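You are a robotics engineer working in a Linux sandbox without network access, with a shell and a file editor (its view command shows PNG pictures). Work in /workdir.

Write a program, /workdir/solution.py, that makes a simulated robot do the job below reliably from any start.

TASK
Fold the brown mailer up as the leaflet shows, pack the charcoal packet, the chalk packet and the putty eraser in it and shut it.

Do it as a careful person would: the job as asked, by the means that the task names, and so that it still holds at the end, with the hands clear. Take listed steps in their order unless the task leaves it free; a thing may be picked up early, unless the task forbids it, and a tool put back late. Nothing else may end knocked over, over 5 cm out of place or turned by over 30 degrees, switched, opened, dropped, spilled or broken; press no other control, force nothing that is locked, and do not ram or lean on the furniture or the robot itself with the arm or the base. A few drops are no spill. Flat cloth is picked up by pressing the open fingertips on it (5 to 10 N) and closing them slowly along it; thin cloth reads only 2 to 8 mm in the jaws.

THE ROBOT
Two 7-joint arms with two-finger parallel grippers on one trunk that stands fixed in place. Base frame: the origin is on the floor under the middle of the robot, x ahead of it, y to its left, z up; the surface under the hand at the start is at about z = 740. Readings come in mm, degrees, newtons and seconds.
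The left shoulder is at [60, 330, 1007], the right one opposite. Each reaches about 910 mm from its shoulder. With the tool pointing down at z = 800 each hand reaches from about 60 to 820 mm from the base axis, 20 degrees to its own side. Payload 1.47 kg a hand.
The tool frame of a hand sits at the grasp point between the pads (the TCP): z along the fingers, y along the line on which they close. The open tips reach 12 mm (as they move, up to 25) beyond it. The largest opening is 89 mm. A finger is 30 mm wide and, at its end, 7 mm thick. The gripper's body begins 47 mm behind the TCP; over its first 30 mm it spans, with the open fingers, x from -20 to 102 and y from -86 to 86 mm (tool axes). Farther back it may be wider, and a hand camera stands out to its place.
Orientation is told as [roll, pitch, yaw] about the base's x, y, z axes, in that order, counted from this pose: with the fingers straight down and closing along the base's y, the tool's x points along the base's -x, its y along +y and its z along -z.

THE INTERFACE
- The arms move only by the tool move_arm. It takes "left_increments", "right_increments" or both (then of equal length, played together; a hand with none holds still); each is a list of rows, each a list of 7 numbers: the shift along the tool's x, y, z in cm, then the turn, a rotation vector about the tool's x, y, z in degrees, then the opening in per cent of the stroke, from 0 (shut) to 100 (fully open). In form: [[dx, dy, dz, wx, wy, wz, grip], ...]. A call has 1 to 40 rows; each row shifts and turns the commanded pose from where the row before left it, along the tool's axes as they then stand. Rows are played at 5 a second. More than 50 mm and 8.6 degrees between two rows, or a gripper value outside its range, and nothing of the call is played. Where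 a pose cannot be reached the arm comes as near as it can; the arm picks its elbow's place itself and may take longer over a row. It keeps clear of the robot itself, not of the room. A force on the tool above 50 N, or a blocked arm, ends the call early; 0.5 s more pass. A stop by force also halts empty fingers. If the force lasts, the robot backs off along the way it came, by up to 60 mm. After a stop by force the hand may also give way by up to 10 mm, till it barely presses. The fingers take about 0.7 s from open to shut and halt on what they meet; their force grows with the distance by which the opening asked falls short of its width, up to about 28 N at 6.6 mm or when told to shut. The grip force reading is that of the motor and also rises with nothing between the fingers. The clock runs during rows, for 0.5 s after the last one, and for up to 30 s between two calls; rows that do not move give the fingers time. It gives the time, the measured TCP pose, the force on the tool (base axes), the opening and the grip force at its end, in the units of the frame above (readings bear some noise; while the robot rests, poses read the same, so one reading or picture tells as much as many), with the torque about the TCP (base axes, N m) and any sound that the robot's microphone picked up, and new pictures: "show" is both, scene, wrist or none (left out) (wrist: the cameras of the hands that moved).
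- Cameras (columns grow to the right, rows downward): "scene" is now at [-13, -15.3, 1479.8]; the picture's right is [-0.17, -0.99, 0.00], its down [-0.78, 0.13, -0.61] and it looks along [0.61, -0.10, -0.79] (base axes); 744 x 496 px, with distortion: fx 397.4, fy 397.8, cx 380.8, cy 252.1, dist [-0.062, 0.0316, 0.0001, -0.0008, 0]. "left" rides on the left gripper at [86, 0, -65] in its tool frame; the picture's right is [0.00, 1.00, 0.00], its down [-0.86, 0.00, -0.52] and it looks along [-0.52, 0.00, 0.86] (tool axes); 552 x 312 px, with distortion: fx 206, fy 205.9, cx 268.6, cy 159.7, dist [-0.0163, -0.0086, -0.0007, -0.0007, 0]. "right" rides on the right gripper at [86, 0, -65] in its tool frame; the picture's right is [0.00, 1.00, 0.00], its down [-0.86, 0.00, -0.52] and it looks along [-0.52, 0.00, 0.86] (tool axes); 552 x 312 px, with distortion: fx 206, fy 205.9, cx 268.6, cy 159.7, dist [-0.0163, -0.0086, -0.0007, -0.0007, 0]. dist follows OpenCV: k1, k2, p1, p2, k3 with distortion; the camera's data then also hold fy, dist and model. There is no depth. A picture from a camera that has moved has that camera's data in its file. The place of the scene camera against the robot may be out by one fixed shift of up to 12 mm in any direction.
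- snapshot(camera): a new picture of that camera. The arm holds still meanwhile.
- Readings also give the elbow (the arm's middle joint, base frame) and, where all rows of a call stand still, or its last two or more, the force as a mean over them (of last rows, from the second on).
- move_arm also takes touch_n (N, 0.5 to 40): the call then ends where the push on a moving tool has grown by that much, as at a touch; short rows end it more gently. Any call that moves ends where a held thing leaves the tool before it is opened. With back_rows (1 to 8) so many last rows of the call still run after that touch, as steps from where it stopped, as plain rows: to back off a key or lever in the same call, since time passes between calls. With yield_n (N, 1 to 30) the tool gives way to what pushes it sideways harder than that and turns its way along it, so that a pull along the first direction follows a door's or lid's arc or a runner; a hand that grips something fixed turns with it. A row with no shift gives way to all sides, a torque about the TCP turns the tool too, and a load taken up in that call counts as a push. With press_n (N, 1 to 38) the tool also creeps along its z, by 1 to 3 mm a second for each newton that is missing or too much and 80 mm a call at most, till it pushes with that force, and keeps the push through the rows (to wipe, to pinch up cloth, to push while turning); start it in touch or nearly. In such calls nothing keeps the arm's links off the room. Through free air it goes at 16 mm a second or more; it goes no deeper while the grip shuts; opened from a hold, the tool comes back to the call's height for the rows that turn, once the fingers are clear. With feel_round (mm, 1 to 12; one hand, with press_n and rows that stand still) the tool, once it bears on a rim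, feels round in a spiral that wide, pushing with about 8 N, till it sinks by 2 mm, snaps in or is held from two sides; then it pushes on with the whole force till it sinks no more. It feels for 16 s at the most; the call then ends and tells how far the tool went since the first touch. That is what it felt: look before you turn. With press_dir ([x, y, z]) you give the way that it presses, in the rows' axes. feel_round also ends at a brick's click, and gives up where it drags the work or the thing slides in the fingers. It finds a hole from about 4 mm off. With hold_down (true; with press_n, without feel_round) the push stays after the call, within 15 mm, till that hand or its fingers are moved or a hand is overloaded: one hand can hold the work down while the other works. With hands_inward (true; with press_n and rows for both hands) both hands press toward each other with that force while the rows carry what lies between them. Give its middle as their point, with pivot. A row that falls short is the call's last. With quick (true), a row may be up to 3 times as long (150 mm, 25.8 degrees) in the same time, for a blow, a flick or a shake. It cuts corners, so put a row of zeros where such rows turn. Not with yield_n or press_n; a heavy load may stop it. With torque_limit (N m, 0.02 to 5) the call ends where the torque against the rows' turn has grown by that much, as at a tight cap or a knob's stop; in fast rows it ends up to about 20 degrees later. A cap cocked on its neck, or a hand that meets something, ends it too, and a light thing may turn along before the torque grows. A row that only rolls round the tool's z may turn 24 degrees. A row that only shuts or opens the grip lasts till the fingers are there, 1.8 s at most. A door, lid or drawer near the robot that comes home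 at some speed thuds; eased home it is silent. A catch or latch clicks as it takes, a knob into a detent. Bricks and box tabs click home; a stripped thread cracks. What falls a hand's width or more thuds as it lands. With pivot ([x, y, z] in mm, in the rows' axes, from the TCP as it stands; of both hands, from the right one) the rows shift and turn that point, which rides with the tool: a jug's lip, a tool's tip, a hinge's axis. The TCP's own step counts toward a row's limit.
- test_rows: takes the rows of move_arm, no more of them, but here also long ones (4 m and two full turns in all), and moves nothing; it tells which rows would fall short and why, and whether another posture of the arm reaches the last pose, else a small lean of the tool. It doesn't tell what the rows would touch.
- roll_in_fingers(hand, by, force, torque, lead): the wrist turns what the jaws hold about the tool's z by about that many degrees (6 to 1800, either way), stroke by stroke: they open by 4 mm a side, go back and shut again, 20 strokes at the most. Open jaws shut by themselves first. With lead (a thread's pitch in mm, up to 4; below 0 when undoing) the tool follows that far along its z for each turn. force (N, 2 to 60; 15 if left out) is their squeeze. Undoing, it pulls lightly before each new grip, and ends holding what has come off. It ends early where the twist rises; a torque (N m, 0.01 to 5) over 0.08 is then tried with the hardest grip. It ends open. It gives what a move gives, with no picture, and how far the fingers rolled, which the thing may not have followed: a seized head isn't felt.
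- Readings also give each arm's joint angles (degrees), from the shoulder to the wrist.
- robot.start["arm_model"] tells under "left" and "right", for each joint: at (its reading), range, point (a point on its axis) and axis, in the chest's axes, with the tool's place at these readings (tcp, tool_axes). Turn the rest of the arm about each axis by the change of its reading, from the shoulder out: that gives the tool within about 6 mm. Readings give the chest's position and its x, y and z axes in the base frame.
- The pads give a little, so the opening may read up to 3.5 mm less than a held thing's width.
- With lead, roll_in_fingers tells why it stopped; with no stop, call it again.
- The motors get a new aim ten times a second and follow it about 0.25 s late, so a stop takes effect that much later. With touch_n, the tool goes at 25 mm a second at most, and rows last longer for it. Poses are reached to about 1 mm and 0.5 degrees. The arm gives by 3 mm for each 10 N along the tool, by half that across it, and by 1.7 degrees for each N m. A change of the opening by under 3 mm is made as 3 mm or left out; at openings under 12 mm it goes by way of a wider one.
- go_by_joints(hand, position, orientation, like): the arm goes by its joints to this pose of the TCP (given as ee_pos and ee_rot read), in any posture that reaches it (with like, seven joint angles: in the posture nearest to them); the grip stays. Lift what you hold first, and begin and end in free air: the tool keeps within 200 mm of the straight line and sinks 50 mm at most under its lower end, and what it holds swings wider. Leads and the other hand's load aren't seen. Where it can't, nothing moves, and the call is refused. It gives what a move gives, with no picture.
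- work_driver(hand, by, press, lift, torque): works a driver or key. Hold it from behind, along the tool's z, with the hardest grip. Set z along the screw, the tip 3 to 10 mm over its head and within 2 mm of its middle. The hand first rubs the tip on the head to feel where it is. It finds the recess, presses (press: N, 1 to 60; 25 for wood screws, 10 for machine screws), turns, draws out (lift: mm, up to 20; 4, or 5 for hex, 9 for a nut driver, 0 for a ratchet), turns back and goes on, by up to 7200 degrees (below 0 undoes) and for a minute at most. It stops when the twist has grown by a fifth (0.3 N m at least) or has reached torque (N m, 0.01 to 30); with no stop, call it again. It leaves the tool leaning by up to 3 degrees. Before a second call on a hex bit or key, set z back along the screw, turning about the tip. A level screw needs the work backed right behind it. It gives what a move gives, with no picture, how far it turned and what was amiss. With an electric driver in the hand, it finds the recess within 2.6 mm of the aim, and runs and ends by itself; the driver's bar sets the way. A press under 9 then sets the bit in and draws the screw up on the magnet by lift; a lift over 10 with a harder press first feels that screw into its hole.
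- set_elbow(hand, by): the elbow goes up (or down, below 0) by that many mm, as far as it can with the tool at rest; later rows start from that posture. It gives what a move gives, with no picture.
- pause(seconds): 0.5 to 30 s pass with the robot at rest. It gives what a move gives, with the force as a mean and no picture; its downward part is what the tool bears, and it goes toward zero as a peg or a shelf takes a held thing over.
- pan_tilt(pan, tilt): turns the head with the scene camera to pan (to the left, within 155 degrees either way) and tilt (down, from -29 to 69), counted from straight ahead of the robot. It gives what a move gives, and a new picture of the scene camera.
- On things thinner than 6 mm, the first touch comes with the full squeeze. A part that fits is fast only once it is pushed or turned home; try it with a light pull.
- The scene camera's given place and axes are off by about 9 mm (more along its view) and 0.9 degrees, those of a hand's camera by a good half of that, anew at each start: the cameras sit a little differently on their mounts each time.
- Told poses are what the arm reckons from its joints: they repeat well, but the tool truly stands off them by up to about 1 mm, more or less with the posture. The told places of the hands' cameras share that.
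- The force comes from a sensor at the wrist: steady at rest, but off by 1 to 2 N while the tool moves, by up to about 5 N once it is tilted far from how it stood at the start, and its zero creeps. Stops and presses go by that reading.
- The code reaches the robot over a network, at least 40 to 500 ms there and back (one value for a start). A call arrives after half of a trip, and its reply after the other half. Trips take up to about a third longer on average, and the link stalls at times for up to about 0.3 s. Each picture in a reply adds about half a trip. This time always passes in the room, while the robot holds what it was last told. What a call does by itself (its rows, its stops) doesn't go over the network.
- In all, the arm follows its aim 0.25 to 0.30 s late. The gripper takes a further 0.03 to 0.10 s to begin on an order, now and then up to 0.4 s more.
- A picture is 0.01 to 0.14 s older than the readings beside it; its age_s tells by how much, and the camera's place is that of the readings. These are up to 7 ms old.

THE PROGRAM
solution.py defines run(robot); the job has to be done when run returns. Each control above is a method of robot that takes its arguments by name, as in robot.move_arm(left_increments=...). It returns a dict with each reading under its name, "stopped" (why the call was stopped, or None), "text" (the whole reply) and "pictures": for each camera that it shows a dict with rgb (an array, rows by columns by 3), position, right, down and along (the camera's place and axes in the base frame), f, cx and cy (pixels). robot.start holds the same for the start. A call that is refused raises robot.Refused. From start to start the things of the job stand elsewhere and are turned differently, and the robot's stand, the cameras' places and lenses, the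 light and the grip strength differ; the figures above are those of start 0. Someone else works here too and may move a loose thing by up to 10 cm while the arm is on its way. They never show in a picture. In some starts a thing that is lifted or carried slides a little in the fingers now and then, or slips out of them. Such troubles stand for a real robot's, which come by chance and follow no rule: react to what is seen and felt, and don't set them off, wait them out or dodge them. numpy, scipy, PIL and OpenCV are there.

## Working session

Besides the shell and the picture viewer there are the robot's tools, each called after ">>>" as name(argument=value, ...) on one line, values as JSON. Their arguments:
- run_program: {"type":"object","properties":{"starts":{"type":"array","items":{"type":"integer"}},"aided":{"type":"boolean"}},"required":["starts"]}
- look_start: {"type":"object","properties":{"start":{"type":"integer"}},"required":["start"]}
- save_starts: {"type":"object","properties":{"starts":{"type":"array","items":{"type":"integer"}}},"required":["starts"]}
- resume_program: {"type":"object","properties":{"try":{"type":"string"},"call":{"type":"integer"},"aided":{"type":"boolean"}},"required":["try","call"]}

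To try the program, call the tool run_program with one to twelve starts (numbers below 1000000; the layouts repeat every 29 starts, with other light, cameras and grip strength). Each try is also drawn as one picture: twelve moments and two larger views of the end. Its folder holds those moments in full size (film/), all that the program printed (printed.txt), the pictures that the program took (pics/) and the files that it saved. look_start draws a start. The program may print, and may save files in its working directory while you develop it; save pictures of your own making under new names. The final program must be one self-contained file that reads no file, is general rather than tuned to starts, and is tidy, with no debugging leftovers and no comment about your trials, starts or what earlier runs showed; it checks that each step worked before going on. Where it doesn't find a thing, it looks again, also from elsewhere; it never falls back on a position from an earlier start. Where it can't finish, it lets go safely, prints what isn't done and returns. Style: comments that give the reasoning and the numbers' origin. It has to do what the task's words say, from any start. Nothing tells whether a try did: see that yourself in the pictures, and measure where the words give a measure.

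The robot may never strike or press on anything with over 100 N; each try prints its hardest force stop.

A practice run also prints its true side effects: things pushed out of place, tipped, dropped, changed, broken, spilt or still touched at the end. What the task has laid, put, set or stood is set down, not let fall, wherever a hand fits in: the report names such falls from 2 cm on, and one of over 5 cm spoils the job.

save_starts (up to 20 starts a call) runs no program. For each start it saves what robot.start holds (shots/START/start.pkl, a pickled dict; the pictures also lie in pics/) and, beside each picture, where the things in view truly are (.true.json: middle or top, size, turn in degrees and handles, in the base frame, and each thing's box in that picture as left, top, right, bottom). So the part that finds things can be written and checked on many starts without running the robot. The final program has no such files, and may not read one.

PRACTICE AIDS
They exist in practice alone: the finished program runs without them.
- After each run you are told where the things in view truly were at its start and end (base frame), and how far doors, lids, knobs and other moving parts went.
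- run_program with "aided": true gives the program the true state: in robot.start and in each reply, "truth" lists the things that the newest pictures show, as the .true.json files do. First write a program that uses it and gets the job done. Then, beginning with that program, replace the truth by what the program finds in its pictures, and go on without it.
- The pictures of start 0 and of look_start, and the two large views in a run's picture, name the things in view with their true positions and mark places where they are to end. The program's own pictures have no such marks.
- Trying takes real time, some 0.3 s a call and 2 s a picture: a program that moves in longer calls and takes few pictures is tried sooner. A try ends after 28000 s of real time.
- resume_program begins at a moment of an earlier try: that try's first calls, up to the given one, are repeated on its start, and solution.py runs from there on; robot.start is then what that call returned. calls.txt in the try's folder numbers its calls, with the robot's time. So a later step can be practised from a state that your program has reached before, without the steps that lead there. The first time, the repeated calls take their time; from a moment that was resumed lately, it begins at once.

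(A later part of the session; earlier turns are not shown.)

```bash
cd /workdir && cat src/0_head* src/1_* src/2_* | head -700
```

```text
"""Fold the brown mailer up, pack the three goods in it and shut it.

Lengths are in mm, angles in degrees, forces in N.

Most places are given in the mailer's frame: the origin lies on the table under
the middle of the base panel, u runs to the right, v toward the lid and w up.
Strokes are written for the right hand and the right half of the mailer, and
are mirrored (side = -1) for the left.
"""
import re
from collections import namedtuple
from contextlib import suppress
from functools import partial

import cv2
import numpy as np
from scipy.optimize import minimize
from scipy.spatial.transform import Rotation

RIGHT, LEFT = 1, -1
UP = np.array([0., 0., 1.])


class Trouble(Exception):
    """A step did not work out."""


# ------------------------------------------------------------------ rotations

def skew(a):
    return np.array([[0, -a[2], a[1]], [a[2], 0, -a[0]], [-a[1], a[0], 0]])


def turn(axis, degrees):
    k = skew(np.divide(axis, np.linalg.norm(axis)))
    a = np.radians(degrees)
    return np.eye(3) + np.sin(a) * k + (1 - np.cos(a)) * k @ k


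def rx(degrees):
    return turn((1, 0, 0), degrees)


def ry(degrees):
    return turn((0, 1, 0), degrees)


def rz(degrees):
    return turn((0, 0, 1), degrees)


def rotation_vector(matrix):
    return Rotation.from_matrix(matrix).as_rotvec(degrees=True)


def wrap(degrees, period=360):
    return (degrees + period / 2) % period - period / 2


# The tool's axes at roll = pitch = yaw = 0.
TOOL_DOWN = np.diag([-1., 1., -1.])


def down(camera):
    """The tool pointing down, with its camera toward this azimuth."""
    return rz(camera + 180) @ TOOL_DOWN


def lean(azimuth, degrees, camera):
    """As down(camera), with the gripper's body then tipped toward the azimuth."""
    return turn(rz(azimuth)[:, 1], degrees) @ down(camera)


# ----------------------------------------------------------------- the mailer

CARD = 3.0        # thickness of the card; the creases run in its middle plane
HALF_DEPTH = 51.5  # from the middle of the base to the front and back creases

Panel = namedtuple('Panel', 'parent hinge axis outline')


def rectangle(u0, u1, v0, v1):
    return [(u0, v0), (u1, v0), (u1, v1), (u0, v1)]


def cut_pattern():
    """The flat blank, measured in hand-camera pictures. Panels that come in
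    pairs are named (name, side). A crease's angle is 0 when flat, 90 when folded."""
    panels = {
        'base': Panel(None, None, None, rectangle(-93.2, 93.2, -51.5, 51.5)),
        'front': Panel('base', (0, -51.5), (-1, 0, 0), rectangle(-89.9, 89.9, -124.3, -51.5)),
        'back': Panel('base', (0, 51.5), (1, 0, 0), rectangle(-89.9, 89.9, 51.5, 124.5)),
        'lid': Panel('back', (0, 124.5), (1, 0, 0), rectangle(-82, 82, 124.5, 224)),
        'tuck': Panel('lid', (0, 224), (1, 0, 0),
                      [(-78, 224), (78, 224), (78, 276), (64, 291), (-64, 291), (-78, 276)])}
    ear = [(89.9, 54.8), (138, 54.8), (138, 107), (114, 122.6), (89.9, 122.6)]
    wing = [(82, 128.8), (103, 132.7), (118, 141), (133, 154), (147, 171), (147, 196), (82, 217)]
    for side in (RIGHT, LEFT):
        for name, parent, hinge, outline in (
                ('back ear', 'back', 89.9, ear),
                ('front ear', 'front', 89.9, [(u, -v) for u, v in ear]),
                ('wing', 'lid', 82, wing),
                ('outer', 'base', 93.2, rectangle(93.2, 166.3, -53.2, 53.2)),
                ('top', ('outer', side), 166.3, rectangle(166.3, 173, -49.7, 49.7)),
                ('inner', ('top', side), 173,
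                 [(173, -49.7), (243.6, -46), (243.6, 46), (173, 49.7)])):
            panels[name, side] = Panel(parent, (side * hinge, 0), (0, -side, 0),
                                       [(side * u, v) for u, v in outline])
    return panels


PANELS = cut_pattern()


def panel_frames(angles):
    """For each panel, the turn and shift from the flat blank to where it is folded."""
    frames = {'base': (np.eye(3), np.zeros(3))}
    for name, panel in PANELS.items():
        if panel.parent:
            rot, shift = frames[panel.parent]
            if angles.get(name):
                fold = turn(panel.axis, angles[name])
                hinge = np.array([*panel.hinge, CARD / 2])
                rot, shift = rot @ fold, shift + rot @ (hinge - fold @ hinge)
            frames[name] = rot, shift
    return frames


def on(angles, name, u, v, w=0.):
    """Where the point (u, v, w) of the flat blank gets to with that panel.
    w = 0 is the face that lay on the table, the outside of the box."""
    rot, shift = panel_frames(angles)[name]
    return rot @ (u, v, w) + shift


class Mailer:
    """What is known of the mailer: its place, its heading and its creases' angles."""

    def __init__(self, origin, yaw, angles=None):
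        self.origin, self.yaw = np.array(origin, float), yaw
        self.angles = dict(angles or {})

    def copy(self):
        return Mailer(self.origin, self.yaw, self.angles)

    def to_base(self, points):
        return self.origin + np.asarray(points, float) @ rz(self.yaw).T

    def from_base(self, points):
        return (np.asarray(points, float) - self.origin) @ rz(self.yaw)

    def frames(self):
        """The panels' turns and shifts into the robot's base frame, stacked."""
        rots, shifts = zip(*panel_frames(self.angles).values())
        return rz(self.yaw) @ np.array(rots), self.to_base(shifts)

    def faces(self):
        """The corners of both faces of every panel, in the base frame."""
        return [np.array([(u, v, w) for u, v in panel.outline]) @ rot.T + shift
                for panel, rot, shift in zip(PANELS.values(), *self.frames())
                for w in (0, CARD)]


def edge_samples():
    """Points every 7 mm along the panels' edges: panel number, place, direction."""
    numbers, places, directions = [], [], []
    for number, panel in enumerate(PANELS.values()):
        corners = np.array([(u, v, 0.) for u, v in panel.outline])
        for a, b in zip(corners, np.roll(corners, -1, 0)):
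            length = np.linalg.norm(b - a)
            # Corners are blurred in a picture, so the last 5 mm are left out.
            for along in np.arange(5, length - 4.9, 7):
                numbers.append(number)
                places.append(a + (b - a) * along / length)
                directions.append((b - a) / length)
    return np.array(numbers), np.array(places), np.array(directions)


EDGE_PANEL, EDGE_PLACE, EDGE_DIRECTION = edge_samples()


def edge_points(mailer, which, places):
    rots, shifts = mailer.frames()
    return np.einsum('nij,nj->ni', rots[EDGE_PANEL[which]], places) + shifts[EDGE_PANEL[which]]


# --------------------------------------------------------------------- seeing

def sample(image, points):
    """The image between its pixels, at an array of (column, row)."""
    grid = np.asarray(points, np.float32).reshape(len(points), -1, 2)
    values = cv2.remap(np.asarray(image, np.float32), grid, None, cv2.INTER_LINEAR)
    return values.reshape(np.shape(points)[:-1] + np.shape(image)[2:])


def fill(shape, polygons):
    mask = np.zeros(shape, np.uint8)
    for polygon in polygons:
        cv2.fillPoly(mask, [np.round(np.clip(polygon, -3e3, 3e3) * 16).astype(np.int32)], 1, shift=4)
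    return mask


def disc(radius):
    return cv2.getStructuringElement(cv2.MORPH_ELLIPSE, (2 * radius + 1,) * 2)


class View:
    """One picture, with its pixels sorted into card, table and anything else.

    Colour is judged by log(R/G) and log(B/G), which a shadow leaves alone, and
    counted from the table's green in the same picture, which takes out the
    camera's colour cast. Card then lies near (0.35, -0.15), and whatever is
    white, grey or black near (0.17, 0.11)."""

    def __init__(self, picture, error):
        self.picture = picture
        self.error = error  # of the camera's mount: shift (mm), turn (degrees), in its own axes
        self.axes = np.array([picture['right'], picture['down'], picture['along']], float).T
        self.rgb = cv2.GaussianBlur(np.asarray(picture['rgb'], np.float32), (0, 0), 0.7) + 4
        red, blue = (np.log(self.rgb[..., i] / self.rgb[..., 1]) for i in (0, 2))
        greenness = np.clip(-0.1 - red - blue, 0, 0.2) * (red < 0.05)
        counts, reds, blues = np.histogram2d(red.ravel(), blue.ravel(), 60, [(-.5, .1), (-.4, .2)],
                                             weights=greenness.ravel())
        i, j = np.unravel_index(cv2.GaussianBlur(counts, (0, 0), 2.5).argmax(), counts.shape)
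        self.red, self.blue = red - reds[i:i + 2].mean(), blue - blues[j:j + 2].mean()
        self.table = (np.abs(self.red + 0.02) < 0.12) & (np.abs(self.blue + 0.03) < 0.11)
        self.card = (self.red > 0.24) & (self.red < 0.62) & (self.blue < -0.03)

    def camera(self):
        return (self.picture['position'] + self.axes @ self.error[:3],
                self.axes @ Rotation.from_rotvec(self.error[3:], degrees=True).as_matrix())

    def project(self, points):
        position, axes = self.camera()
        local = (np.asarray(points, float) - position) @ axes
        # Far outside the picture the lens formula would fold back into it.
        x, y = (np.clip(local[..., i] / np.maximum(local[..., 2], 1), -1.6, 1.6) for i in (0, 1))
        p = self.picture
        k1, k2, p1, p2, k3 = p.get('dist', (0,) * 5)
        r2 = x * x + y * y
        radial = 1 + r2 * (k1 + r2 * (k2 + r2 * k3))
        x, y = (x * radial + 2 * p1 * x * y + p2 * (r2 + 2 * x * x),
                y * radial + 2 * p2 * x * y + p1 * (r2 + 2 * y * y))
        return np.stack([p['f'] * x + p['cx'], p.get('fy', p['f']) * y + p['cy']], -1)

    def silhouette(self, mailer):
        return fill(self.card.shape, [self.project(face) for face in mailer.faces()])

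    def cast(self, points, z):
        """Where the camera's rays through the points meet the level z."""
        position, _ = self.camera()
        rays = np.asarray(points, float) - position
        return position + rays * ((z - position[2]) / np.minimum(rays[..., 2:], -1e-3))

    def ground(self, z):
        """Where each pixel's ray meets the level z, with the lens's distortion left out."""
        position, axes = self.camera()
        p = self.picture
        rows, columns = np.indices(self.card.shape)
        rays = np.stack(np.broadcast_arrays(columns - p['cx'], rows - p['cy'], p['f']), -1)
        return self.cast(position + rays @ axes.T, z)


class Chart:
    """A level grid to look at pictures from above: rows run along x, columns along y."""

    def __init__(self, middle, half_size, pitch):
        self.corner, self.pitch = np.array(middle[:2]) - half_size, pitch
        x, y = (self.corner[i] + np.arange(0, 2 * half_size[i], pitch) for i in (0, 1))
        self.points = np.stack(np.broadcast_arrays(x[:, None], y[None, :], middle[2]), -1)

    def warp(self, view, image):
        return sample(image, view.project(self.points))

    def cells(self, points):
        return ((np.asarray(points)[..., :2] - self.corner) / self.pitch)[..., ::-1]

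    def place(self, cells):
        return self.corner + np.asarray(cells)[..., ::-1] * self.pitch


def search_mailer(view, guess, radius, turns):
    """The place and heading, to a few mm, at which the mailer's silhouette
    covers most card and is ringed by most table."""
    span = 340  # the blank ends 300 mm from the middle of its base
    whole = Chart(guess.origin, np.full(2, span + radius), 4)
    stamp = Chart(guess.origin, np.full(2, span), 4)
    evidence = whole.warp(view, view.card * 1. - view.table)
    best, best_score = None, -np.inf
    for angle in turns:
        trial = Mailer(guess.origin, guess.yaw + angle, guess.angles)
        inside = fill(stamp.points.shape[:2],
                      [stamp.cells(view.cast(face, guess.origin[2])) for face in trial.faces()])
        pattern = 2. * inside - cv2.dilate(inside, disc(5))
        scores = cv2.matchTemplate(evidence, pattern.astype(np.float32), cv2.TM_CCORR)
        _, score, _, cell = cv2.minMaxLoc(scores)
        if score > best_score:
            trial.origin[:2] = whole.place(cell) + span
            best, best_score = trial, score
    return best


def match_edges(view, mailer, reach):
    """Pair the model's silhouette edges with steps from card to table, up to
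    reach pixels away. Gives the samples' numbers, their places on the blank,
    the edges' normals in the picture and how far along these the steps lie.
    Close to a camera, where the model's own faults look large, the last two are scaled down."""
    which = np.arange(len(EDGE_PANEL))
    low, high, ahead = (view.project(edge_points(mailer, which, EDGE_PLACE + extra))
                        for extra in (0, UP * CARD, EDGE_DIRECTION))
    normal = (ahead - low) @ [[0, 1], [-1, 0]]
    normal /= np.linalg.norm(normal, axis=1, keepdims=True) + 1e-9
    mask = view.silhouette(mailer)
    normal[sample(mask, low + 3 * normal) > sample(mask, low - 3 * normal)] *= -1
    # Of the two rims of a cut edge, the outer one makes the silhouette.
    upper = ((high - low) * normal).sum(1) > 0
    pixel = np.where(upper[:, None], high, low)

    def across(image, offsets):
        return sample(image, pixel[:, None] + normal[:, None] * np.array(offsets)[:, None])

    clear = (across(mask, (1.7, 3, 4.5)).max(1) < 0.5) & (across(mask, (-1.5, -3)).min(1) > 0.5)
    offsets = np.arange(-reach - 3, reach + 3.1, 0.5)
    card, table, red = (across(image, offsets) for image in (view.card, view.table, view.red))
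    # A step has card 2.5 to 3 px before it, table as far behind it, and passes
    # the colour half way between the two in its middle.
    n = len(offsets) - 12
    half = (red[:, :n] + red[:, 12:]) / 2
    before, after = red[:, 6:n + 6] - half, red[:, 7:n + 7] - half
    step = ((card[:, :n] + card[:, 1:n + 1] > 1) & (table[:, 11:n + 11] + table[:, 12:] > 1)
            & (before >= 0) & (after < 0))
    found = offsets[6:n + 6] + 0.5 * before / np.maximum(before - after, 1e-6)
    nearest = np.where(step, np.abs(found), np.inf).argmin(1)
    keep = clear & step.any(1)
    distance = (pixel * normal).sum(1) + found[which, nearest]
    places = EDGE_PLACE + upper[:, None] * UP * CARD
    scale = np.minimum(np.linalg.norm(edge_points(mailer, which, places) - view.camera()[0], axis=1) / 280, 1)
    return which[keep], places[keep], (normal * scale[:, None])[keep], (distance * scale)[keep]


Fit = namedtuple('Fit', 'mailers count spread sigma')


def fit_mailers(sightings, creases=None, errors=(), reaches=(8, 5, 3, 2, 2)):
    """Lay the model's edges onto those in the pictures (Gauss-Newton, with
    outliers weighted down).

    sightings: (mailer, its views) for each place at which it was seen.
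    creases: the angles to fit as well, each with how unsure it is.
    errors: camera errors to fit as well (in place), each with how unsure it is.
    Gives the fitted mailers, the number of edge points that agree, their spread
    in pixels, and how unsure the first mailer's x, y, yaw and creases remain."""
    creases = creases or {}
    mailers = [mailer.copy() for mailer, _ in sightings]
    unknowns = []  # (container, key, uncertainty)
    for mailer in mailers:
        unknowns += [(mailer.origin, 0, 15), (mailer.origin, 1, 15), (vars(mailer), 'yaw', 6)]
        for name, unsure in creases.items():
            mailer.angles.setdefault(name, 0)
            unknowns.append((mailer.angles, name, unsure))
    unknowns += [(error, i, unsure[i // 3]) for error, unsure in errors for i in range(6)]
    prior = np.array([where[key] for where, key, _ in unknowns], float)
    stiffness = np.array([unsure for _, _, unsure in unknowns], float) ** -2

    def misses():
        return np.concatenate([
            (view.project(edge_points(mailer, which, places)) * normal).sum(1) - distance
            for mailer, view, (which, places, normal, distance) in pairs])

    for reach in reaches:
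        pairs = [(mailer, view, match_edges(view, mailer, reach))
                 for mailer, (_, views) in zip(mailers, sightings) for view in views]
        miss = misses()
        slopes = np.empty((len(miss), len(unknowns)))
        for i, (where, key, _) in enumerate(unknowns):
            where[key] += 0.05
            slopes[:, i] = (misses() - miss) / 0.05
            where[key] -= 0.05
        drift = np.array([where[key] for where, key, _ in unknowns]) - prior
        change = np.zeros(len(unknowns))
        for scale in np.geomspace(reach, 0.7, 6):
            # Neighbouring points err alike, so each counts as good to 1 px only.
            weights = 1 / (1 + ((miss + slopes @ change) / scale) ** 2)
            system = slopes.T * weights @ slopes + np.diag(stiffness)
            change = -np.linalg.solve(system, slopes.T @ (weights * miss) + stiffness * drift)
        for (where, key, _), amount in zip(unknowns, change):
            where[key] += amount
    left = np.abs(miss + slopes @ change)
    sigma = dict(zip(['x', 'y', 'yaw', *creases], np.sqrt(np.diag(np.linalg.inv(system)))))
    return Fit(mailers, int((left < 1.2).sum()), np.median(left) if len(left) else np.inf, sigma)
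```

```bash
cd /workdir && cat src/3_* src/4_*
```

```text
# ------------------------------------------------------------------- the arms

Pose = namedtuple('Pose', 'position axes opening')  # of the TCP, in the base frame
WIDE = 88.9  # the largest opening


def tip_reach(opening):
    """How far the fingertips lie beyond the TCP. The fingers swing on links of
    55 mm, which gives the stated 12 mm when open and 25 mm at most."""
    return np.sqrt(55 ** 2 - (opening / 2 - 9) ** 2) - 29.9


class Chain:
    """One arm's joints (in radians), to choose a posture before a stroke.

    The last joint cannot turn past 175 degrees, and most strokes run close to
    that stop. So the elbow has to be placed for the whole stroke beforehand."""

    def __init__(self, start, name, side):
        model = start['arm_model'][name]
        chest, middle = np.array(start['chest axes']).T, np.array(start['chest position'])
        self.side = side
        self.zero, self.limits = np.radians(model['at']), np.radians(model['range'])
        self.points = np.array(model['point']) @ chest.T + middle
        self.axes = np.array(model['axis']) @ chest.T
        self.axes /= np.linalg.norm(self.axes, axis=1, keepdims=True)
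        self.skews = np.array([skew(axis) for axis in self.axes])
        self.tcp, self.tool = chest @ model['tcp'] + middle, chest @ np.array(model['tool_axes']).T

    def forward(self, joints):
        """The tool's place and axes, and each joint's place and axis."""
        change = (joints - self.zero)[:, None, None]
        turns = np.eye(3) + np.sin(change) * self.skews + (1 - np.cos(change)) * self.skews @ self.skews
        rot, shift, points, axes = np.eye(3), np.zeros(3), np.empty((7, 3)), np.empty((7, 3))
        for i in range(7):
            points[i], axes[i] = rot @ self.points[i] + shift, rot @ self.axes[i]
            rot = rot @ turns[i]
            shift = points[i] - rot @ self.points[i]
        return rot @ self.tcp + shift, rot @ self.tool, points, axes

    def solve(self, pose, joints):
        """The joints for a pose, by the shortest way from those given (or None)."""
        for _ in range(30):
            position, tool, points, axes = self.forward(joints)
            # 300 mm count as one radian.
            miss = np.r_[(pose.position - position) / 300, np.radians(rotation_vector(pose.axes @ tool.T))]
            if np.abs(miss).max() < 2e-3:
                return joints
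            slopes = np.vstack([np.cross(axes, position - points).T / 300, axes.T])
            step = slopes.T @ np.linalg.solve(slopes @ slopes.T + 1e-3 * np.eye(6), miss)
            joints = joints + step * min(1, 0.5 / np.abs(step).max())
        return None

    def strain(self, joints):
        """Least with the elbow raised and 45 degrees outward, where it hides nothing
        and meets nothing, the joints far from their stops, and shoulder and wrist bent."""
        _, _, points, _ = self.forward(joints)
        line = points[4] - points[0]
        line /= np.linalg.norm(line)
        elbow, up = points[3] - points[0], UP - line * line[2]
        swivel = np.degrees(np.arctan2(elbow @ np.cross(line, up) * self.side, elbow @ up))
        room = np.degrees(np.minimum(joints - self.limits[:, 0], self.limits[:, 1] - joints))
        shoulder, wrist = np.degrees(joints[[1, 5]])
        return (((swivel - 45) / 25) ** 2 + (np.maximum(35 - room, 0) ** 2).sum() / 200
                + (max(20 - shoulder, 0) / 20) ** 2 + (max(25 - wrist, 0) / 20) ** 2
                + 100 * (room.min() < 1))

    def postures(self, path, now):
        """Costs and postures for the path's first pose, the easiest for the whole path first."""
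        seeds = np.random.default_rng(0).uniform((-110, 15, -120, 50, -120, 30, -175),
                                                 (110, 90, 120, 140, 120, 130, 175), (60, 7))
        found = []
        for seed in np.radians(seeds):
            first = self.solve(path[0], seed)
            if first is None:
                continue
            first = np.radians(wrap(np.degrees(first)))
            if any(np.abs(first - other).max() < 0.15 for _, other in found):
                continue
            joints, worst = first, self.strain(first)
            for pose in path[1:]:
                joints = self.solve(pose, joints) if worst < 100 else None
                if joints is None:
                    worst += 50
                    break
                worst = max(worst, self.strain(joints))
            found.append((worst + 0.05 * np.abs(first - now).sum(), first))
        found.sort(key=lambda entry: entry[0])
        return [(cost, np.degrees(joints)) for cost, joints in found if cost < found[0][0] + 12]


class Hand:
    """One hand. It takes places in the mailer's frame, mirrored if it is the left."""

    def __init__(self, cell, side):
        self.cell, self.side = cell, side
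        self.name = 'right' if side == RIGHT else 'left'
        self.mirror = np.array([side, 1., 1.])
        self.chain = Chain(cell.robot.start, self.name, side)
        self.aim = self.measured()  # the commanded pose, from which the next rows count

    def reading(self, name):
        return np.array(self.cell.reply[f'{self.name}_{name}'], float)

    def measured(self):
        axes = Rotation.from_euler('xyz', self.reading('ee_rot'), degrees=True).as_matrix()
        return Pose(self.reading('ee_pos'), axes @ TOOL_DOWN, float(self.reading('grip_width')))

    def sync(self):
        """Count from where the tool is, after it has been pushed off its aim."""
        self.aim = self.measured()._replace(opening=self.aim.opening)

    def pose(self, tip, axes, opening=0., point=(0, 0, 0), frame=None):
        """The pose that brings a point of the fingers (in the tool's axes, from
        the middle between the tips) to the place tip."""
        frame = frame or self.cell.mailer
        flip = np.array([1, self.side, 1])  # keeps the mirrored axes right-handed
        axes = rz(frame.yaw) @ (self.mirror[:, None] * axes * flip)
        lever = np.multiply(point, flip) + (0, 0, tip_reach(opening))
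        return Pose(frame.to_base(self.mirror * tip) - axes @ lever, axes, opening)

    def tip(self):
        position, axes, opening = self.measured()
        return self.mirror * self.cell.mailer.from_base(position + axes[:, 2] * tip_reach(opening))

    def dark_parts(self):
        """The corners of a wedge round each finger with its links, and round
        the camera with its strut, in the base frame."""
        position, axes, opening = self.measured()
        tip = tip_reach(opening)
        fingers = [[(x, side * (opening / 2 + y), z) for x in (-15, 15)
                    for y, z in ((0, tip), (8, tip), (0, -45), (46, -30), (46, -45))] for side in (1, -1)]
        camera = [(x, y, z) for y in (-16, 16) for x, z in ((30, -125), (30, -100), (78, -58), (106, -70), (96, -98))]
        return [position + np.array(part) @ axes.T for part in (*fingers, camera)]

    def force(self):
        return self.mirror * (self.reading('contact_force') @ rz(self.cell.mailer.yaw))

    def shifted(self, shift, pose=None):
        pose = pose or self.aim
        return pose._replace(position=pose.position + rz(self.cell.mailer.yaw) @ (self.mirror * shift))

    def counts(self, way, step, degrees=8):
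        """How many rows each leg of the way needs."""
        return [int(np.ceil(max(1, np.linalg.norm(b.position - a.position) / step - 1e-6,
                                np.linalg.norm(rotation_vector(a.axes.T @ b.axes)) / degrees - 1e-6)))
                for a, b in zip([self.aim, *way], way)]

    def rows(self, way, counts):
        rows = []
        for a, b, count in zip([self.aim, *way], way, counts):
            spin = rotation_vector(a.axes.T @ b.axes) / count
            for i in range(count):
                axes = a.axes @ Rotation.from_rotvec(spin * i, degrees=True).as_matrix()
                opening = a.opening + (b.opening - a.opening) * (i + 1) / count
                rows.append([float(x) for x in (*(b.position - a.position) @ axes / count / 10, *spin,
                                                np.clip(opening / WIDE * 100, 0, 100))])
        return rows

    def go(self, *way, step=30, **options):
        """Straight lines through the poses, at 5 * step mm a second."""
        return self.cell.move({self: way}, step, **options)

    def grip(self, opening):
        """Set the fingers; the two further rows give them time."""
        self.go(*[self.aim._replace(opening=opening)] * 3)
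        return float(self.reading('grip_width'))

    def press(self, newtons):
        """Push straight down and keep pushing. Sideways strain would later drag
        the card along, so the aim gives way to it (the arm yields 0.7 mm per N)."""
        options = dict(press_n=newtons, hold_down=True, press_dir=(-UP @ self.aim.axes).tolist())
        self.go(*[self.aim] * 6, **options)
        for _ in range(2):
            sideways = self.force() * (1, 1, 0)
            if np.linalg.norm(sideways) > 2.5:
                self.go(*[self.shifted(0.7 * sideways)] * 4, **options)

    def release(self):
        """End a push. Under 30 N the aim lies up to 20 mm below the tool, hence the long way up."""
        self.go(self.shifted((0, 0, 35)), step=10)
        self.sync()

    def resting(self, axes, opening):
        """Room to turn the hand any way: beside the mailer, and so high that a swing
        by the joints, which may sink by 50 mm, clears the raised lid (240) and the leaflet (265)."""
        x, y, z = self.cell.mailer.origin
        tip = np.array([np.clip(x - 40, 380, 440), y - 260 * self.side, z + 320])
        return Pose(tip - axes[:, 2] * tip_reach(opening), axes, opening)

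    def withdraw(self, *shifts):
        """Leave the card by these shifts from where the hand is, then go to rest."""
        self.sync()
        if shifts:
            self.go(*map(self.shifted, shifts), step=20, exact=False)
        self.go(self.resting(self.aim.axes, self.aim.opening), step=45, exact=False)

    def let_go(self):
        """Get free of whatever the hand presses or pinches: open, and back out along the fingers."""
        for _ in range(3):
            if self.reading('grip_force') > 3 and self.reading('grip_width') > 1.5:
                self.grip(min(self.reading('grip_width') + 15, WIDE))
        if self.force()[2] > 8:
            self.release()
        self.sync()
        if self.tip()[0] < 230 or self.tip()[2] < 150:
            self.go(self.aim._replace(position=self.aim.position - 110 * self.aim.axes[:, 2]), step=15, exact=False)
        self.withdraw()

    def postures(self, path):
        return self.chain.postures(path, np.radians(self.reading('joint angles')))

    def effort(self, path):
        return min([cost for cost, _ in self.postures(path)], default=np.inf)

    def swing(self, pose, path=()):
        """Go to a pose in free air by the joints, in a posture that suits the path after it."""
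        if abs(pose.opening - self.aim.opening) > 1:
            self.grip(pose.opening)
        turn_angles = Rotation.from_matrix(pose.axes @ TOOL_DOWN).as_euler('xyz', degrees=True)
        for _, joints in self.postures([pose, *path])[:5]:
            try:
                self.cell.call('go_by_joints', hand=self.name, position=pose.position.tolist(),
                               orientation=turn_angles.tolist(), like=joints.tolist())
            except Trouble:
                continue
            self.sync()
            if not path or self.gets_through(path):
                return
        raise Trouble(f'the {self.name} arm finds no posture for its next stroke')

    def gets_through(self, path):
        rows = {f'{self.name}_increments': self.rows(path, [1] * len(path))}
        return 'every row is in reach' in self.cell.ask('test_rows', **rows)['text']

    def prepare(self, *path):
        """Turn the resting hand for a stroke through these poses."""
        self.swing(self.resting(path[0].axes, path[0].opening), path)


class Cell:
    """The robot, its latest readings, and what it knows of its cameras and the mailer."""

    def __init__(self, robot):
        self.robot, self.reply = robot, robot.start
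        self.hands = {side: Hand(self, side) for side in (RIGHT, LEFT)}
        self.errors = {camera: np.zeros(6) for camera in ('scene', 'right', 'left')}
        self.mailer = None
        self.room = None
        self.clicks = 0

    def ask(self, control, **arguments):
        try:
            return getattr(self.robot, control)(**arguments)
        except self.robot.Refused as refusal:
            raise Trouble(f'{control} was refused: {refusal}') from refusal

    def call(self, control, **arguments):
        """Use a control that gives new readings."""
        self.reply = self.ask(control, **arguments)
        self.clicks += bool(re.search(r'heard:.*click', self.reply['text']))
        return self.reply

    def wait(self, seconds):
        self.call('pause', seconds=seconds)

    def let_go(self):
        for hand in self.hands.values():
            with suppress(Trouble):
                hand.let_go()

    def view(self, camera):
        return View(self.ask('snapshot', camera=camera)['pictures'][camera], self.errors[camera])

    def move(self, ways, step=30, exact=True, holding=False, **options):
        """Move one hand, or both in step. exact: the poses have to be reached.
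        holding: a good is carried, so that its loss ends the move."""
        while True:
            counts = np.max([hand.counts(way, step) for hand, way in ways.items()], axis=0)
            rows = {hand: hand.rows(way, counts) for hand, way in ways.items()}
            for first in range(0, counts.sum(), 40):  # a call takes 40 rows
                reply = self.call('move_arm', **options, **{
                    f'{hand.name}_increments': rows[hand][first:first + 40] for hand in ways})
                stop, short = reply['stopped'] or '', 'out of reach' in reply['text']
                if stop or short:
                    break
            row = re.search(r'stopped in row (\d+)', reply['text'])
            done = min(first + (int(row[1]) if row else 40), counts.sum())
            for hand, way in ways.items():
                hand.aim = way[-1]._replace(opening=rows[hand][done - 1][6] / 100 * WIDE)
                if stop or short or 'press_n' in options:
                    hand.sync()
            if 'left the tool' not in stop:
                break
            if holding:
                raise Trouble('it has slipped out of the fingers')
            # Card that springs off a finger ends a call as a lost thing does: go on.
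            leg = np.searchsorted(np.cumsum(counts), done)
            ways = {hand: way[leg:] for hand, way in ways.items()}
        if stop and 'as was asked' not in stop:  # a touch that was asked for is no trouble
            raise Trouble(stop)
        if short and exact:
            raise Trouble('a pose was out of reach')


# ---------------------------------------------- finding and placing the mailer

TABLE = 740.  # the stated height of the table
SHOULDERS = {LEFT: (60, 330), RIGHT: (60, -330)}  # as stated
# How far a camera may sit off its stated place (mm) and axes (degrees), as stated.
UNSURE = {'scene': (12, 0.7), 'right': (4, 0.5), 'left': (4, 0.5)}


def mismatch(view, mailer):
    """The share of the mailer's silhouette in which the picture shows table.
    A hand in the way does not count, as it is not green."""
    inside = cv2.erode(view.silhouette(mailer), disc(2)) > 0
    return view.table[inside].mean() if inside.any() else 0.


def agrees(fit, views):
    return fit.count >= 40 and fit.spread < 0.8 and mismatch(views[0], fit.mailers[0]) < 0.04


def look(cell, creases=None, cameras=('scene', 'right', 'left')):
    """Bring the mailer's place up to date, and these creases (name: how unsure)."""
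    for _ in range(3):
        views = [cell.view(camera) for camera in cameras]
        fit = fit_mailers([(cell.mailer, views)], creases)
        if not agrees(fit, views):
            # Somebody may have moved it, by up to 10 cm.
            guess = search_mailer(views[0], cell.mailer, 140, np.arange(-45, 46, 3))
            fit = fit_mailers([(guess, views)], creases)
        if agrees(fit, views):
            cell.mailer = fit.mailers[0]
            return fit
    raise Trouble('the mailer is not where or as it should be')


def gauge(cell, name, angles, creases=None):
    """Of these angles for a crease, the one at which the silhouettes hold most card and least
    table. Wood looks like card, so card counts only with bare table behind it. The first
    angle is the one aimed at; another has to be better by more than blur could make it."""
    views = [cell.view(camera) for camera in ('scene', 'right', 'left')]
    evidence = [view.card * cell.room.is_bare(view.ground(TABLE)) - view.table for view in views]
    # The stroke may have shifted the mailer; the edges of its other panels tell by how much.
    cell.mailer.angles[name] = angles[0]
    cell.mailer = fit_mailers([(cell.mailer, views)], creases).mailers[0]

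    def content(angle):
        trial = Mailer(cell.mailer.origin, cell.mailer.yaw, {**cell.mailer.angles, name: angle})
        pixels = sum((view.silhouette(trial) * score).sum() for view, score in zip(views, evidence))
        return pixels + 40 * (angle == angles[0])

    cell.mailer.angles[name] = max(angles, key=content)
    return cell.mailer.angles[name]


def find_blank(cell):
    """Search the table for the flat blank; turn the head further if it is not there."""
    for pan in (5, 30, -20):
        cell.call('pan_tilt', pan=pan, tilt=58)
        view = cell.view('scene')
        anywhere = Mailer((*(rz(pan) @ (430, 100, 0))[:2], TABLE), 0)
        guess = search_mailer(view, anywhere, 400, np.arange(0, 360, 4))
        view.error[:] = 0
        fit = fit_mailers([(guess, [view])], errors=[(view.error, UNSURE['scene'])])
        if agrees(fit, [view]):
            cell.mailer = fit.mailers[0]
            cell.mailer.yaw = wrap(cell.mailer.yaw)
            return view
    raise Trouble('no flat mailer in sight')


def calibrate(cell):
    """Learn how the three cameras really sit, with the blank as the target: a
    hand camera's error turns with the hand, the blank does not. Gives the scene views."""
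    x, y, z = cell.mailer.origin
    frame = Mailer((np.clip(x, 380, 470), np.clip(y, 60, 220), z), -90)
    views, scenes = [], []
    for tip, camera in (((135, 50, 150), 90), ((135, -30, 130), -90), ((190, -20, 190), 0)):
        for hand in cell.hands.values():
            hand.swing(hand.pose(tip, down(camera), WIDE, frame=frame))
        views += [cell.view(hand.name) for hand in cell.hands.values()]
        scenes.append(cell.view('scene'))
    for error in cell.errors.values():
        error[:] = 0
    # Until then the scene camera may be 35 mm out, so the hands' cameras go first.
    guess = search_mailer(views[-1], cell.mailer, 140, np.arange(-45, 46, 3))
    errors = [(cell.errors[camera], unsure) for camera, unsure in UNSURE.items()]
    guess = fit_mailers([(guess, views)], errors=errors[1:], reaches=(14, 10, 6, 3)).mailers[0]
    fit = fit_mailers([(guess, views + scenes)], errors=errors, reaches=(14, 10, 6, 3, 2, 2))
    cell.mailer = fit.mailers[0]
    if fit.spread > 0.5 or max(mismatch(view, cell.mailer) for view in views + scenes) > 0.04:
        raise Trouble('the pictures of the blank do not agree')
    return scenes


class Room:
    """How far each place on the table is from its edge and from the things on it."""

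    def __init__(self, views, mailer):
        self.chart = Chart((550, 150, mailer.origin[2]), np.array([450, 750]), 4)
        # Free is what any picture shows as table or blank; the arms moved in between.
        free = np.any([self.chart.warp(view, view.table | (view.silhouette(mailer) > 0)) > 0.5
                       for view in views], axis=0).astype(np.uint8)
        free = cv2.morphologyEx(free, cv2.MORPH_CLOSE, disc(2))
        green = np.any([self.chart.warp(view, view.table) > 0.5 for view in views], axis=0)
        green = cv2.morphologyEx(green.astype(np.uint8), cv2.MORPH_OPEN, disc(4))
        _, labels, stats, _ = cv2.connectedComponentsWithStats(green)
        top = (labels > 0) & (stats[labels, cv2.CC_STAT_AREA] > stats[1:, cv2.CC_STAT_AREA].max() / 5)
        top = fill(free.shape, [cv2.convexHull(cv2.findNonZero(top.astype(np.uint8)))[:, 0]])
        things = cv2.morphologyEx(cv2.erode(top, disc(3)) & (1 - free), cv2.MORPH_OPEN, disc(3))
        self.from_edge, self.from_things = (self.depth(mask) for mask in (top, 1 - things))

    def depth(self, mask):
        inside, outside = (cv2.distanceTransform(m, cv2.DIST_L2, 5) for m in (mask, 1 - mask))
        return (inside - outside) * self.chart.pitch

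    def is_bare(self, points):
        bare = np.minimum(self.from_edge, self.from_things) > 12
        return sample(bare, self.chart.cells(points).clip(-9, 9e3))

    @staticmethod
    def spots(places, points):
        """For each place (x, y, yaw) of the mailer, where these points (u, v) of it lie."""
        angles = np.radians(places[:, 2:])
        spots = places[:, :1] + 1j * places[:, 1:2] + np.exp(1j * angles) * (np.array(points) @ (1, 1j))
        return np.stack([spots.real, spots.imag], -1)

    def least(self, distances, places, points):
        columns, rows = np.round(self.chart.cells(self.spots(places, points))).astype(int).T
        return distances[rows.clip(0, len(distances) - 1), columns.clip(0, distances.shape[1] - 1)].min(0)

    def best_place(self, wish, on_table, clear, wrists):
        """The place nearest the wish (x, y) that has the points on_table on the table, the
        points clear 15 mm from other things, and the wrists 195 mm from the left shoulder,
        which the arms keep away from. A missing mm weighs 10 of distance."""
        places = np.stack(np.meshgrid(np.arange(300, 560, 5.), np.arange(0, 340, 5.),
                                      np.arange(-110, -69, 5.)), -1).reshape(-1, 3)
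        from_shoulder = np.linalg.norm(self.spots(places, wrists) - SHOULDERS[LEFT], axis=2).min(1)
        cost = (np.linalg.norm((places - (*wish, -90)) * (3, 1, 8), axis=1)
                + 10 * np.maximum(8 - self.least(self.from_edge, places, on_table), 0)
                + 10 * np.maximum(15 - self.least(self.from_things, places, clear), 0)
                + 10 * np.maximum(195 - from_shoulder, 0))
        return places[cost.argmin()]

    def route(self, start, end, outline):
        """Places from start to end, by the one detour that best keeps the outline off other things."""
        detours = np.stack(np.meshgrid(np.arange(-80, 81, 20.), np.arange(-80, 81, 20.),
                                       np.array([-0.4, 0, 0.4]) * (end - start)[2]), -1).reshape(-1, 3)
        share = np.linspace(0, 1, 9)[1:, None]
        routes = start + share * (end - start) + (1 - np.abs(2 * share - 1)) * detours[:, None]
        gaps = self.least(self.from_things, routes.reshape(-1, 3), outline).reshape(len(routes), -1)
        cost = np.linalg.norm(detours, axis=1) + 5 * np.maximum(12 - gaps, 0).sum(1)
        return routes[cost.argmin()]


def outline_of(mailer):
    """The rim of the panels that lie flat, as points (u, v)."""
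    points = mailer.from_base(edge_points(mailer, slice(None), EDGE_PLACE))
    return points[points[:, 2] < 25, :2][::3]


def slide(cell, target, spot, creases=None):
    """Drag the mailer to the target (x, y, yaw) under two fingertips, pressed on
    its side flaps at u = +-spot: they grip the card better than the table does.
    It lags behind them, hence several pulls; the strokes allow for what is left."""
    hands = cell.hands.values()
    # Close to the robot, an upright hand would fold its arm too tightly.
    axes = lean(90, np.interp(min(cell.mailer.origin[0], target[0]), (300, 420), (18, 0)), 180)

    def here():
        return np.array([*cell.mailer.origin[:2], cell.mailer.yaw])

    def over(hand, w, place=None):
        x, y, yaw = here() if place is None else place
        return hand.pose((spot, 0, w), axes, frame=Mailer((x, y, cell.mailer.origin[2]), yaw))

    def arrived():
        return np.linalg.norm((here() - target) * (1, 1, 3)) < 10

    if arrived():
        return
    for hand in hands:
        hand.prepare(over(hand, 110), over(hand, CARD), over(hand, CARD, target), over(hand, 110, target))
    cell.move({hand: [over(hand, 110), over(hand, 50)] for hand in hands})
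    look(cell, creases)
    for _ in range(4):
        route = cell.room.route(here(), target, outline_of(cell.mailer))
        cell.move({hand: [over(hand, 50), over(hand, CARD + 3)] for hand in hands}, 10)
        cell.move({hand: [hand.aim] * 6 for hand in hands}, press_n=8)
        cell.move({hand: [over(hand, hand.tip()[2], place) for place in route] for hand in hands},
                  8, press_n=8)
        cell.mailer.origin[:2], cell.mailer.yaw = target[:2], target[2]
        cell.move({hand: [over(hand, 50)] for hand in hands}, 10)
        look(cell, creases)
        for hand in hands:
            hand.sync()
        if arrived():
            break
    for hand in hands:
        hand.withdraw((0, 0, 60))


def survey(cell):
    """Clear the view, find the blank, calibrate on it and lay it square to the robot."""
    for hand in cell.hands.values():
        hand.swing(Pose(np.array([380., 60 - 480 * hand.side, TABLE + 260]), down(0), WIDE))
    scenes = [find_blank(cell), *calibrate(cell)]
    cell.room = Room(scenes, cell.mailer)
    outline = outline_of(cell.mailer)
    # A fingertip has to stand before the front wall, and a hand has to pass behind the tuck.
    target = cell.room.best_place((450, 120), [*outline, (30, -142)],
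                                  [*outline, *((u, 305) for u in range(-200, 81, 40))], [(30, -225)])
    slide(cell, target, 130)
```

```bash
cd /workdir && cat src/5_*
```

```text
# ---------------------------------------------------------- folding the box up
#
# A crease springs back to about 0.6 of the angle it was bent to, and a little
# less far if it is held there. So each is bent well past square, and held.

WALLS = {'front': 2, 'back': 2}  # how unsure the two long walls are once they stand
UPRIGHT_LID = {'lid': 4}


def holding(hand, spot, axes, opening=0.):
    """The poses over, near and on a spot (u, v) at which the hand holds the card down."""
    corner = abs(axes[2, 0]) * 12 + abs(axes[2, 1]) * (opening / 2 + 5)  # how far it hangs below the tip
    return [hand.pose((*spot, CARD + corner + height), axes, opening) for height in (110, 25, 1)]


def hold(hand, poses, newtons):
    hand.go(*poses)
    hand.press(newtons)
    if hand.force()[2] < newtons / 2:
        raise Trouble(f'the {hand.name} hand does not bear on the card')


def check_wall(cell, wall):
    """A long wall should rest near 78 degrees; the ears draw it upright later."""
    gauge(cell, wall, (78, 45, 15))
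    look(cell, {'front': 8, 'back': 8})
    if cell.mailer.angles[wall] < 62:
        raise Trouble(f'the {wall} wall does not stay up')


def raise_front_edge(cell, worker, holder, back_hold):
    """Nothing gets under card that lies flat. So one pad is pushed against the front
    wall's edge and lifts it by friction, until the crease keeps a gap of 14 mm or more."""
    def pad(v, w):
        return worker.pose((30, v, w), rx(4) @ down(0), WIDE, (0, WIDE / 2, 0))

    # Bent by 11 mm, finger and arm push with about 10 N.
    for push in (11, 13, 9, 15, 11):
        worker.go(pad(-135, 120), pad(-135, 50))
        holder.go(back_hold()[0])
        look(cell, {'front': 8})
        worker.go(pad(-133, 6), pad(-132, 3), step=10)
        worker.go(pad(-132, -4), step=1.5, touch_n=2)
        floor = min(worker.tip()[2] - 3.6, 2)  # the tips' middle is 3.1 mm above the pad's corner
        hold(holder, back_hold()[1:], 32)
        radius = 72.8 - push
        arc = [pad(-HALF_DEPTH - (radius - 0.08 * a) * np.cos(np.radians(a)),
                   floor + (radius - 0.08 * a) * np.sin(np.radians(a)) + 0.08 * a) for a in range(0, 51, 5)]
        worker.go(pad(-130, floor), *arc, step=4)
        worker.sync()
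        worker.go(worker.shifted((0, -45, 0)))
        worker.sync()
        cell.mailer.angles['front'] = 15
        look(cell, {'front': 15})
        if cell.mailer.angles['front'] > 11:
            return
        holder.release()
    raise Trouble('the front wall does not come off the table')


def fold_front_wall(cell):
    worker, holder = cell.hands[RIGHT], cell.hands[LEFT]

    def back_hold():
        return holding(holder, (-26, 80), lean(15, 40, 180))

    def base_hold():
        return holding(holder, (-10, 34), lean(20, 45, 180))

    def finger(tip, tilt=30):
        return worker.pose(tip, rx(tilt) @ down(0), 0, (0, -6, 0))

    def under():
        return [finger((30, -135, 30)), finger((30, -130, 8)), finger((30, -108, 8))]

    def rocked(angle):
        hinge = np.array([0, HALF_DEPTH, CARD / 2])
        return finger(hinge + rx(-angle) @ (on({'front': 35}, 'front', 30, -106.5) - hinge), 30 - angle / 3)

    def folded(angle):
        return finger(on({'front': angle}, 'front', 30, -106.5), np.interp(angle, (20, 130), (30, 8)))

    holder.prepare(*back_hold(), *base_hold())
    worker.prepare(finger((30, -90, 120), 4), finger((30, -90, 5), 4), *under(), rocked(45), folded(30), folded(132))
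    if cell.mailer.angles.get('back', 0) < 11:
        raise_front_edge(cell, worker, holder, back_hold)
        worker.go(worker.pose((30, -90, 110), rx(15) @ down(0), WIDE), finger((30, -135, 110), 15), step=15)
        # With the back wall held, lifting the front wall rocks the base up. That bends the
        # back crease, so that the tuck later stands off the table and a finger gets under it.
        worker.go(*under(), step=15)
        worker.go(*map(rocked, range(0, 46, 5)), *map(rocked, range(40, 4, -5)), finger((30, -140, 30)), step=10)
        holder.release()
        cell.mailer.angles.update(front=22, back=17)
    hold(holder, base_hold(), 25)
    look(cell, {'front': 10, 'back': 10})
    if cell.mailer.angles['back'] < 11:
        raise Trouble('the back crease has not taken a bend')
    # Past 132 degrees the ears would jam on the side flaps; the arm gives by the other 4.
    worker.go(*under(), step=15)
    worker.go(*map(folded, range(32, 137, 8)), step=8)
    cell.wait(25)
    worker.go(*map(folded, range(128, 50, -12)), step=12)
    worker.go(worker.shifted((0, -15, 60)), worker.shifted((100, 0, 140)))
    check_wall(cell, 'front')
    holder.release()
    holder.withdraw((80, 0, 100))
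    worker.withdraw()


def fold_back_wall(cell):
    """A finger goes under the tuck from the left and swings it over, with the lid and the back wall."""
    worker, holder = cell.hands[LEFT], cell.hands[RIGHT]
    axes = lean(0, 55, 180)

    def flap_hold():
        """The lid outweighs the base and rocks it up, so it takes two fingers, one near
        each edge of the side flap (98 mm wide), to lay the base flat."""
        return holding(holder, (190, 3), lean(0, 20, 0), 60)

    def under():
        return [worker.pose(tip, axes) for tip in ((150, 255, 130), (110, 255, 16), (62, 255, 16))]

    def folded(angle, u=58):
        return worker.pose(on({'back': angle}, 'tuck', u, 248, -8), axes)

    holder.prepare(*flap_hold())
    worker.prepare(*under(), *map(folded, (50, 90, 140)))
    hold(holder, flap_hold(), 28)
    look(cell, {'front': 2, 'back': 4})
    worker.go(*under(), step=20)
    worker.go(*map(folded, range(13, 139, 5)), step=20)
    cell.wait(25)
    # A little further out, or the finger's link would rub on the tuck and drag it back.
    worker.go(*(folded(angle, 63) for angle in range(130, 69, -10)), step=25)
    worker.withdraw((120, 0, 0))
    check_wall(cell, 'back')
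    holder.release()
    holder.withdraw((0, 0, 60))


def make_room(cell):
    """With the lid off the table, the mailer can go where both arms reach best."""
    outline = outline_of(cell.mailer)
    behind = [(u, v) for u in range(-200, 201, 40) for v in (90, 150, 210)]  # for the hands at the lid
    target = cell.room.best_place((445, 120), outline, [*outline, *behind], [(-90, -140)])
    slide(cell, target, 200, WALLS)


def fold_ears(cell, side):
    """The shut fingers come from outside the wall and sweep each ear round to 140 degrees.
    Their places are u and the distance in from the wall. The back ear goes first,
    since its stroke would push a folded front ear out again."""
    hand = cell.hands[side]
    for wall, height, axes, way_in, sweep, way_out in (
            ('back', 27, rx(20) @ ry(45) @ down(-60), [(200, 0, 120), (185, -32, 20), (128, -30, 0)],
             [(126, -10), (122, 12), (108, 30), (85, 36), (68, 32)],
             [(85, 36, 0), (110, 32, 0), (165, 32, 20), (200, 32, 100)]),
            ('front', 45, ry(10) @ down(0), [(150, -30, 100), (130, -25, 0)],
             [(128, -8), (126, 15), (115, 30), (95, 36), (72, 29)],
             [(90, 34, 0), (115, 34, 0), (150, 34, 30), (170, 34, 100)])):

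        def at(u, inward, lift=0):
            v = (HALF_DEPTH + height) * (1 if wall == 'back' else -1)
            return hand.pose(on(cell.mailer.angles, wall, u, v, CARD / 2 + inward) + UP * lift, axes)

        hand.prepare(*(at(*place) for place in way_in + sweep))
        hand.go(at(*way_in[0]))
        look(cell, WALLS)
        hand.go(*(at(*place) for place in way_in))
        hand.go(*(at(*place) for place in sweep), step=10)
        cell.wait(8)
        hand.go(*(at(*place) for place in way_out), step=12)
        hand.withdraw()
        if gauge(cell, (wall + ' ear', side), (82, 40, 0)) < 82:
            raise Trouble(f'the {hand.name} {wall} ear does not stay folded')


def pinch_ears(cell, hand):
    """Take both folded ears of one side between the pads and push them down. That
    draws the long walls upright, by one degree for each mm, and holds the box.

    The walls have to end just short of square, or the inner side wall lands on
    them. The back wall shows its angle well; the front wall is 4 degrees ahead of it."""
    def at(u, w, opening):
        return hand.pose((u, 3, w), rx(14) @ down(-90), opening)  # leaning clear of the wing

    hand.prepare(at(110, 150, 36), at(95, 26, 36), at(90, 5, 0))
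    hand.go(at(110, 150, 36))
    cell.mailer.angles.update(front=70, back=70)  # pushing the ears has splayed the walls
    look(cell, WALLS)
    hand.go(at(96, 100, 36), at(96, 26, 36), step=15)
    hand.go(at(90, 26, 12), at(90, 26, 0), at(90, 26, 0), step=3)
    if not 1 < hand.grip(0) < 8:
        raise Trouble('the fingers have missed the ears')
    for _ in range(5):
        back = cell.mailer.angles['back']
        drop = min(84.5 - back, 10)
        if drop < 1.5:
            return
        goal = hand.tip()[2] - drop
        for _ in range(5):  # the arm gives under the load
            if hand.tip()[2] > goal + 0.5 and hand.force()[2] < 30:
                hand.go(hand.shifted((0, 0, goal - hand.tip()[2])), step=3)
        # The pads keep the angle by friction; left under load, the ears would creep on.
        hand.go(hand.shifted((0, 0, 0.3 * max(hand.force()[2] - 3, 0))), step=3)
        cell.mailer.angles.update(back=back + drop, front=back + drop + 4)
        look(cell, {'front': 2, 'back': 6})
    raise Trouble('the ears do not draw the long walls upright')


def fold_side_wall(cell, side):
    """Stand the outer wall up and roll the inner one over the ears, until its tab clicks
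    into the base. The other hand has hold of the box."""
    hand, holder = cell.hands[side], cell.hands[-side]

    def flap(outer, top, inner, along):
        return on({('outer', 1): outer, ('top', 1): top, ('inner', 1): inner}, ('inner', 1), 173 + along, 2)

    def finger(tip):
        return hand.pose(tip, rx(15) @ ry(45) @ down(-90), 0, (0, 6, 0))

    def rolled(angle, along, tilt, outside):
        """One pad on the inner wall, which has turned by this angle; the other at u = outside."""
        top = min(angle - 10, 90)  # the narrow top has to fold first, or the tab lands beside its slot
        tip = flap(90, top, angle - top, along)
        opening = max(0, (outside - tip[0]) / np.cos(np.radians(tilt)))
        return hand.pose(tip, rx(15) @ ry(tilt) @ down(-90), opening, (0, opening / 2, 0))

    def astride(w, opening, shift=0.):
        """The outer pad on the outer wall, whose face is at u = 94.7; the folded wall is 9.2 thick."""
        return hand.pose((94.7 + shift - max(opening, 9.2) / 2, 2, w), rx(15) @ down(-90), opening)

    def raising():
        return [finger(flap(outer, 4, 4, along)) for outer, along in ((40, 52), (60, 50), (80, 33), (90, 25))]

    def rolling():
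        return [rolled(*place) for place in (
            (6, 25, 45, 126), (30, 25, 45, 113), (50, 25, 45, 103), (65, 26, 42, 97), (80, 28, 38, 96),
            (100, 33, 28, 96), (120, 40, 18, 96), (135, 46, 10, 96), (150, 50, 3, 96), (160, 54, 0, 96))]

    hand.prepare(finger((280, 0, 100)), finger((222, 0, 48)), *raising(), *rolling()[::3], astride(12, 10))
    # The holder lifts the whole box, so that a finger can get under the flap.
    holder.go(holder.shifted((0, 0, 70)), step=10)
    hand.go(finger((280, 0, 100)), finger((275, 0, 48)), finger((222, 0, 48)), step=15)
    holder.go(holder.shifted((0, 0, -70)), step=8)
    cell.mailer.angles.update({('outer', side): 17, ('top', side): 9, ('inner', side): 8})
    look(cell, {**WALLS, ('outer', side): 5, ('inner', side): 5})
    hand.go(*raising(), step=10)
    hand.go(*rolling(), step=4)
    # Squeezed, the tab scrapes along the base up to its slot; eased, it drops in.
    # The palm then presses the top of the wall flat, and the tab catches.
    for shift in (0, 1, -1, 2):
        clicks = cell.clicks
        hand.go(*(astride(23, opening, shift) for opening in (20, 12, 0, 0)), step=2)
        hand.go(*[astride(23, 9.5, shift)] * 4, astride(10, 9.5, shift), astride(10, 9.5, shift), step=2)
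        hand.go(astride(23, 9.5, shift), astride(23, 24, shift), step=3)
        if cell.clicks > clicks:
            break
    else:
        raise Trouble(f'the {hand.name} side wall does not lock')
    cell.mailer.angles.update({('outer', side): 90, ('top', side): 85, ('inner', side): 95,
                               ('front ear', side): 90, ('back ear', side): 90, 'front': 90, 'back': 89})


def fold_left_ears(cell):
    holder = cell.hands[RIGHT]

    def base_hold():
        return holding(holder, (30, 0), lean(0, 35, 180))

    holder.prepare(*base_hold())
    holder.go(holder.shifted((60, 0, 20), base_hold()[0]))
    look(cell, WALLS)
    hold(holder, base_hold(), 30)
    fold_ears(cell, LEFT)
    holder.release()
    holder.withdraw((40, 0, 60), (120, 0, 150))


def pinch_side_wall(cell, hand, v, w, tilt):
    """Hold the box by a finished side wall, with the fingertips at (v, w), leaning forward."""
    axes = rx(tilt) @ down(-90)

    def at(back, opening):
        return hand.pose((90.3, v, w) - axes[:, 2] * back, axes, opening)

    hand.prepare(at(200 - w, 24), at(0, 0))
    hand.go(at(200 - w, 24))
    look(cell, UPRIGHT_LID)
    hand.go(at(200 - w, 24), at(0, 24), step=15)
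    if not 6 < hand.grip(0) < 13:
        raise Trouble(f'the {hand.name} hand has missed the side wall')


def leave_wall(hand):
    hand.grip(24)
    hand.withdraw((0, -20, 110 - hand.tip()[2]), (120, -20, 170 - hand.tip()[2]))  # before the wing


def fold_right_end(cell):
    pinch_ears(cell, cell.hands[LEFT])
    fold_ears(cell, RIGHT)
    fold_side_wall(cell, RIGHT)
    for hand in cell.hands.values():
        leave_wall(hand)
    cell.mailer.angles.update({('front ear', LEFT): 82, ('back ear', LEFT): 82})


def fold_left_end(cell):
    pinch_side_wall(cell, cell.hands[RIGHT], 2, 23, 15)
    fold_side_wall(cell, LEFT)
    for hand in cell.hands.values():
        leave_wall(hand)
```

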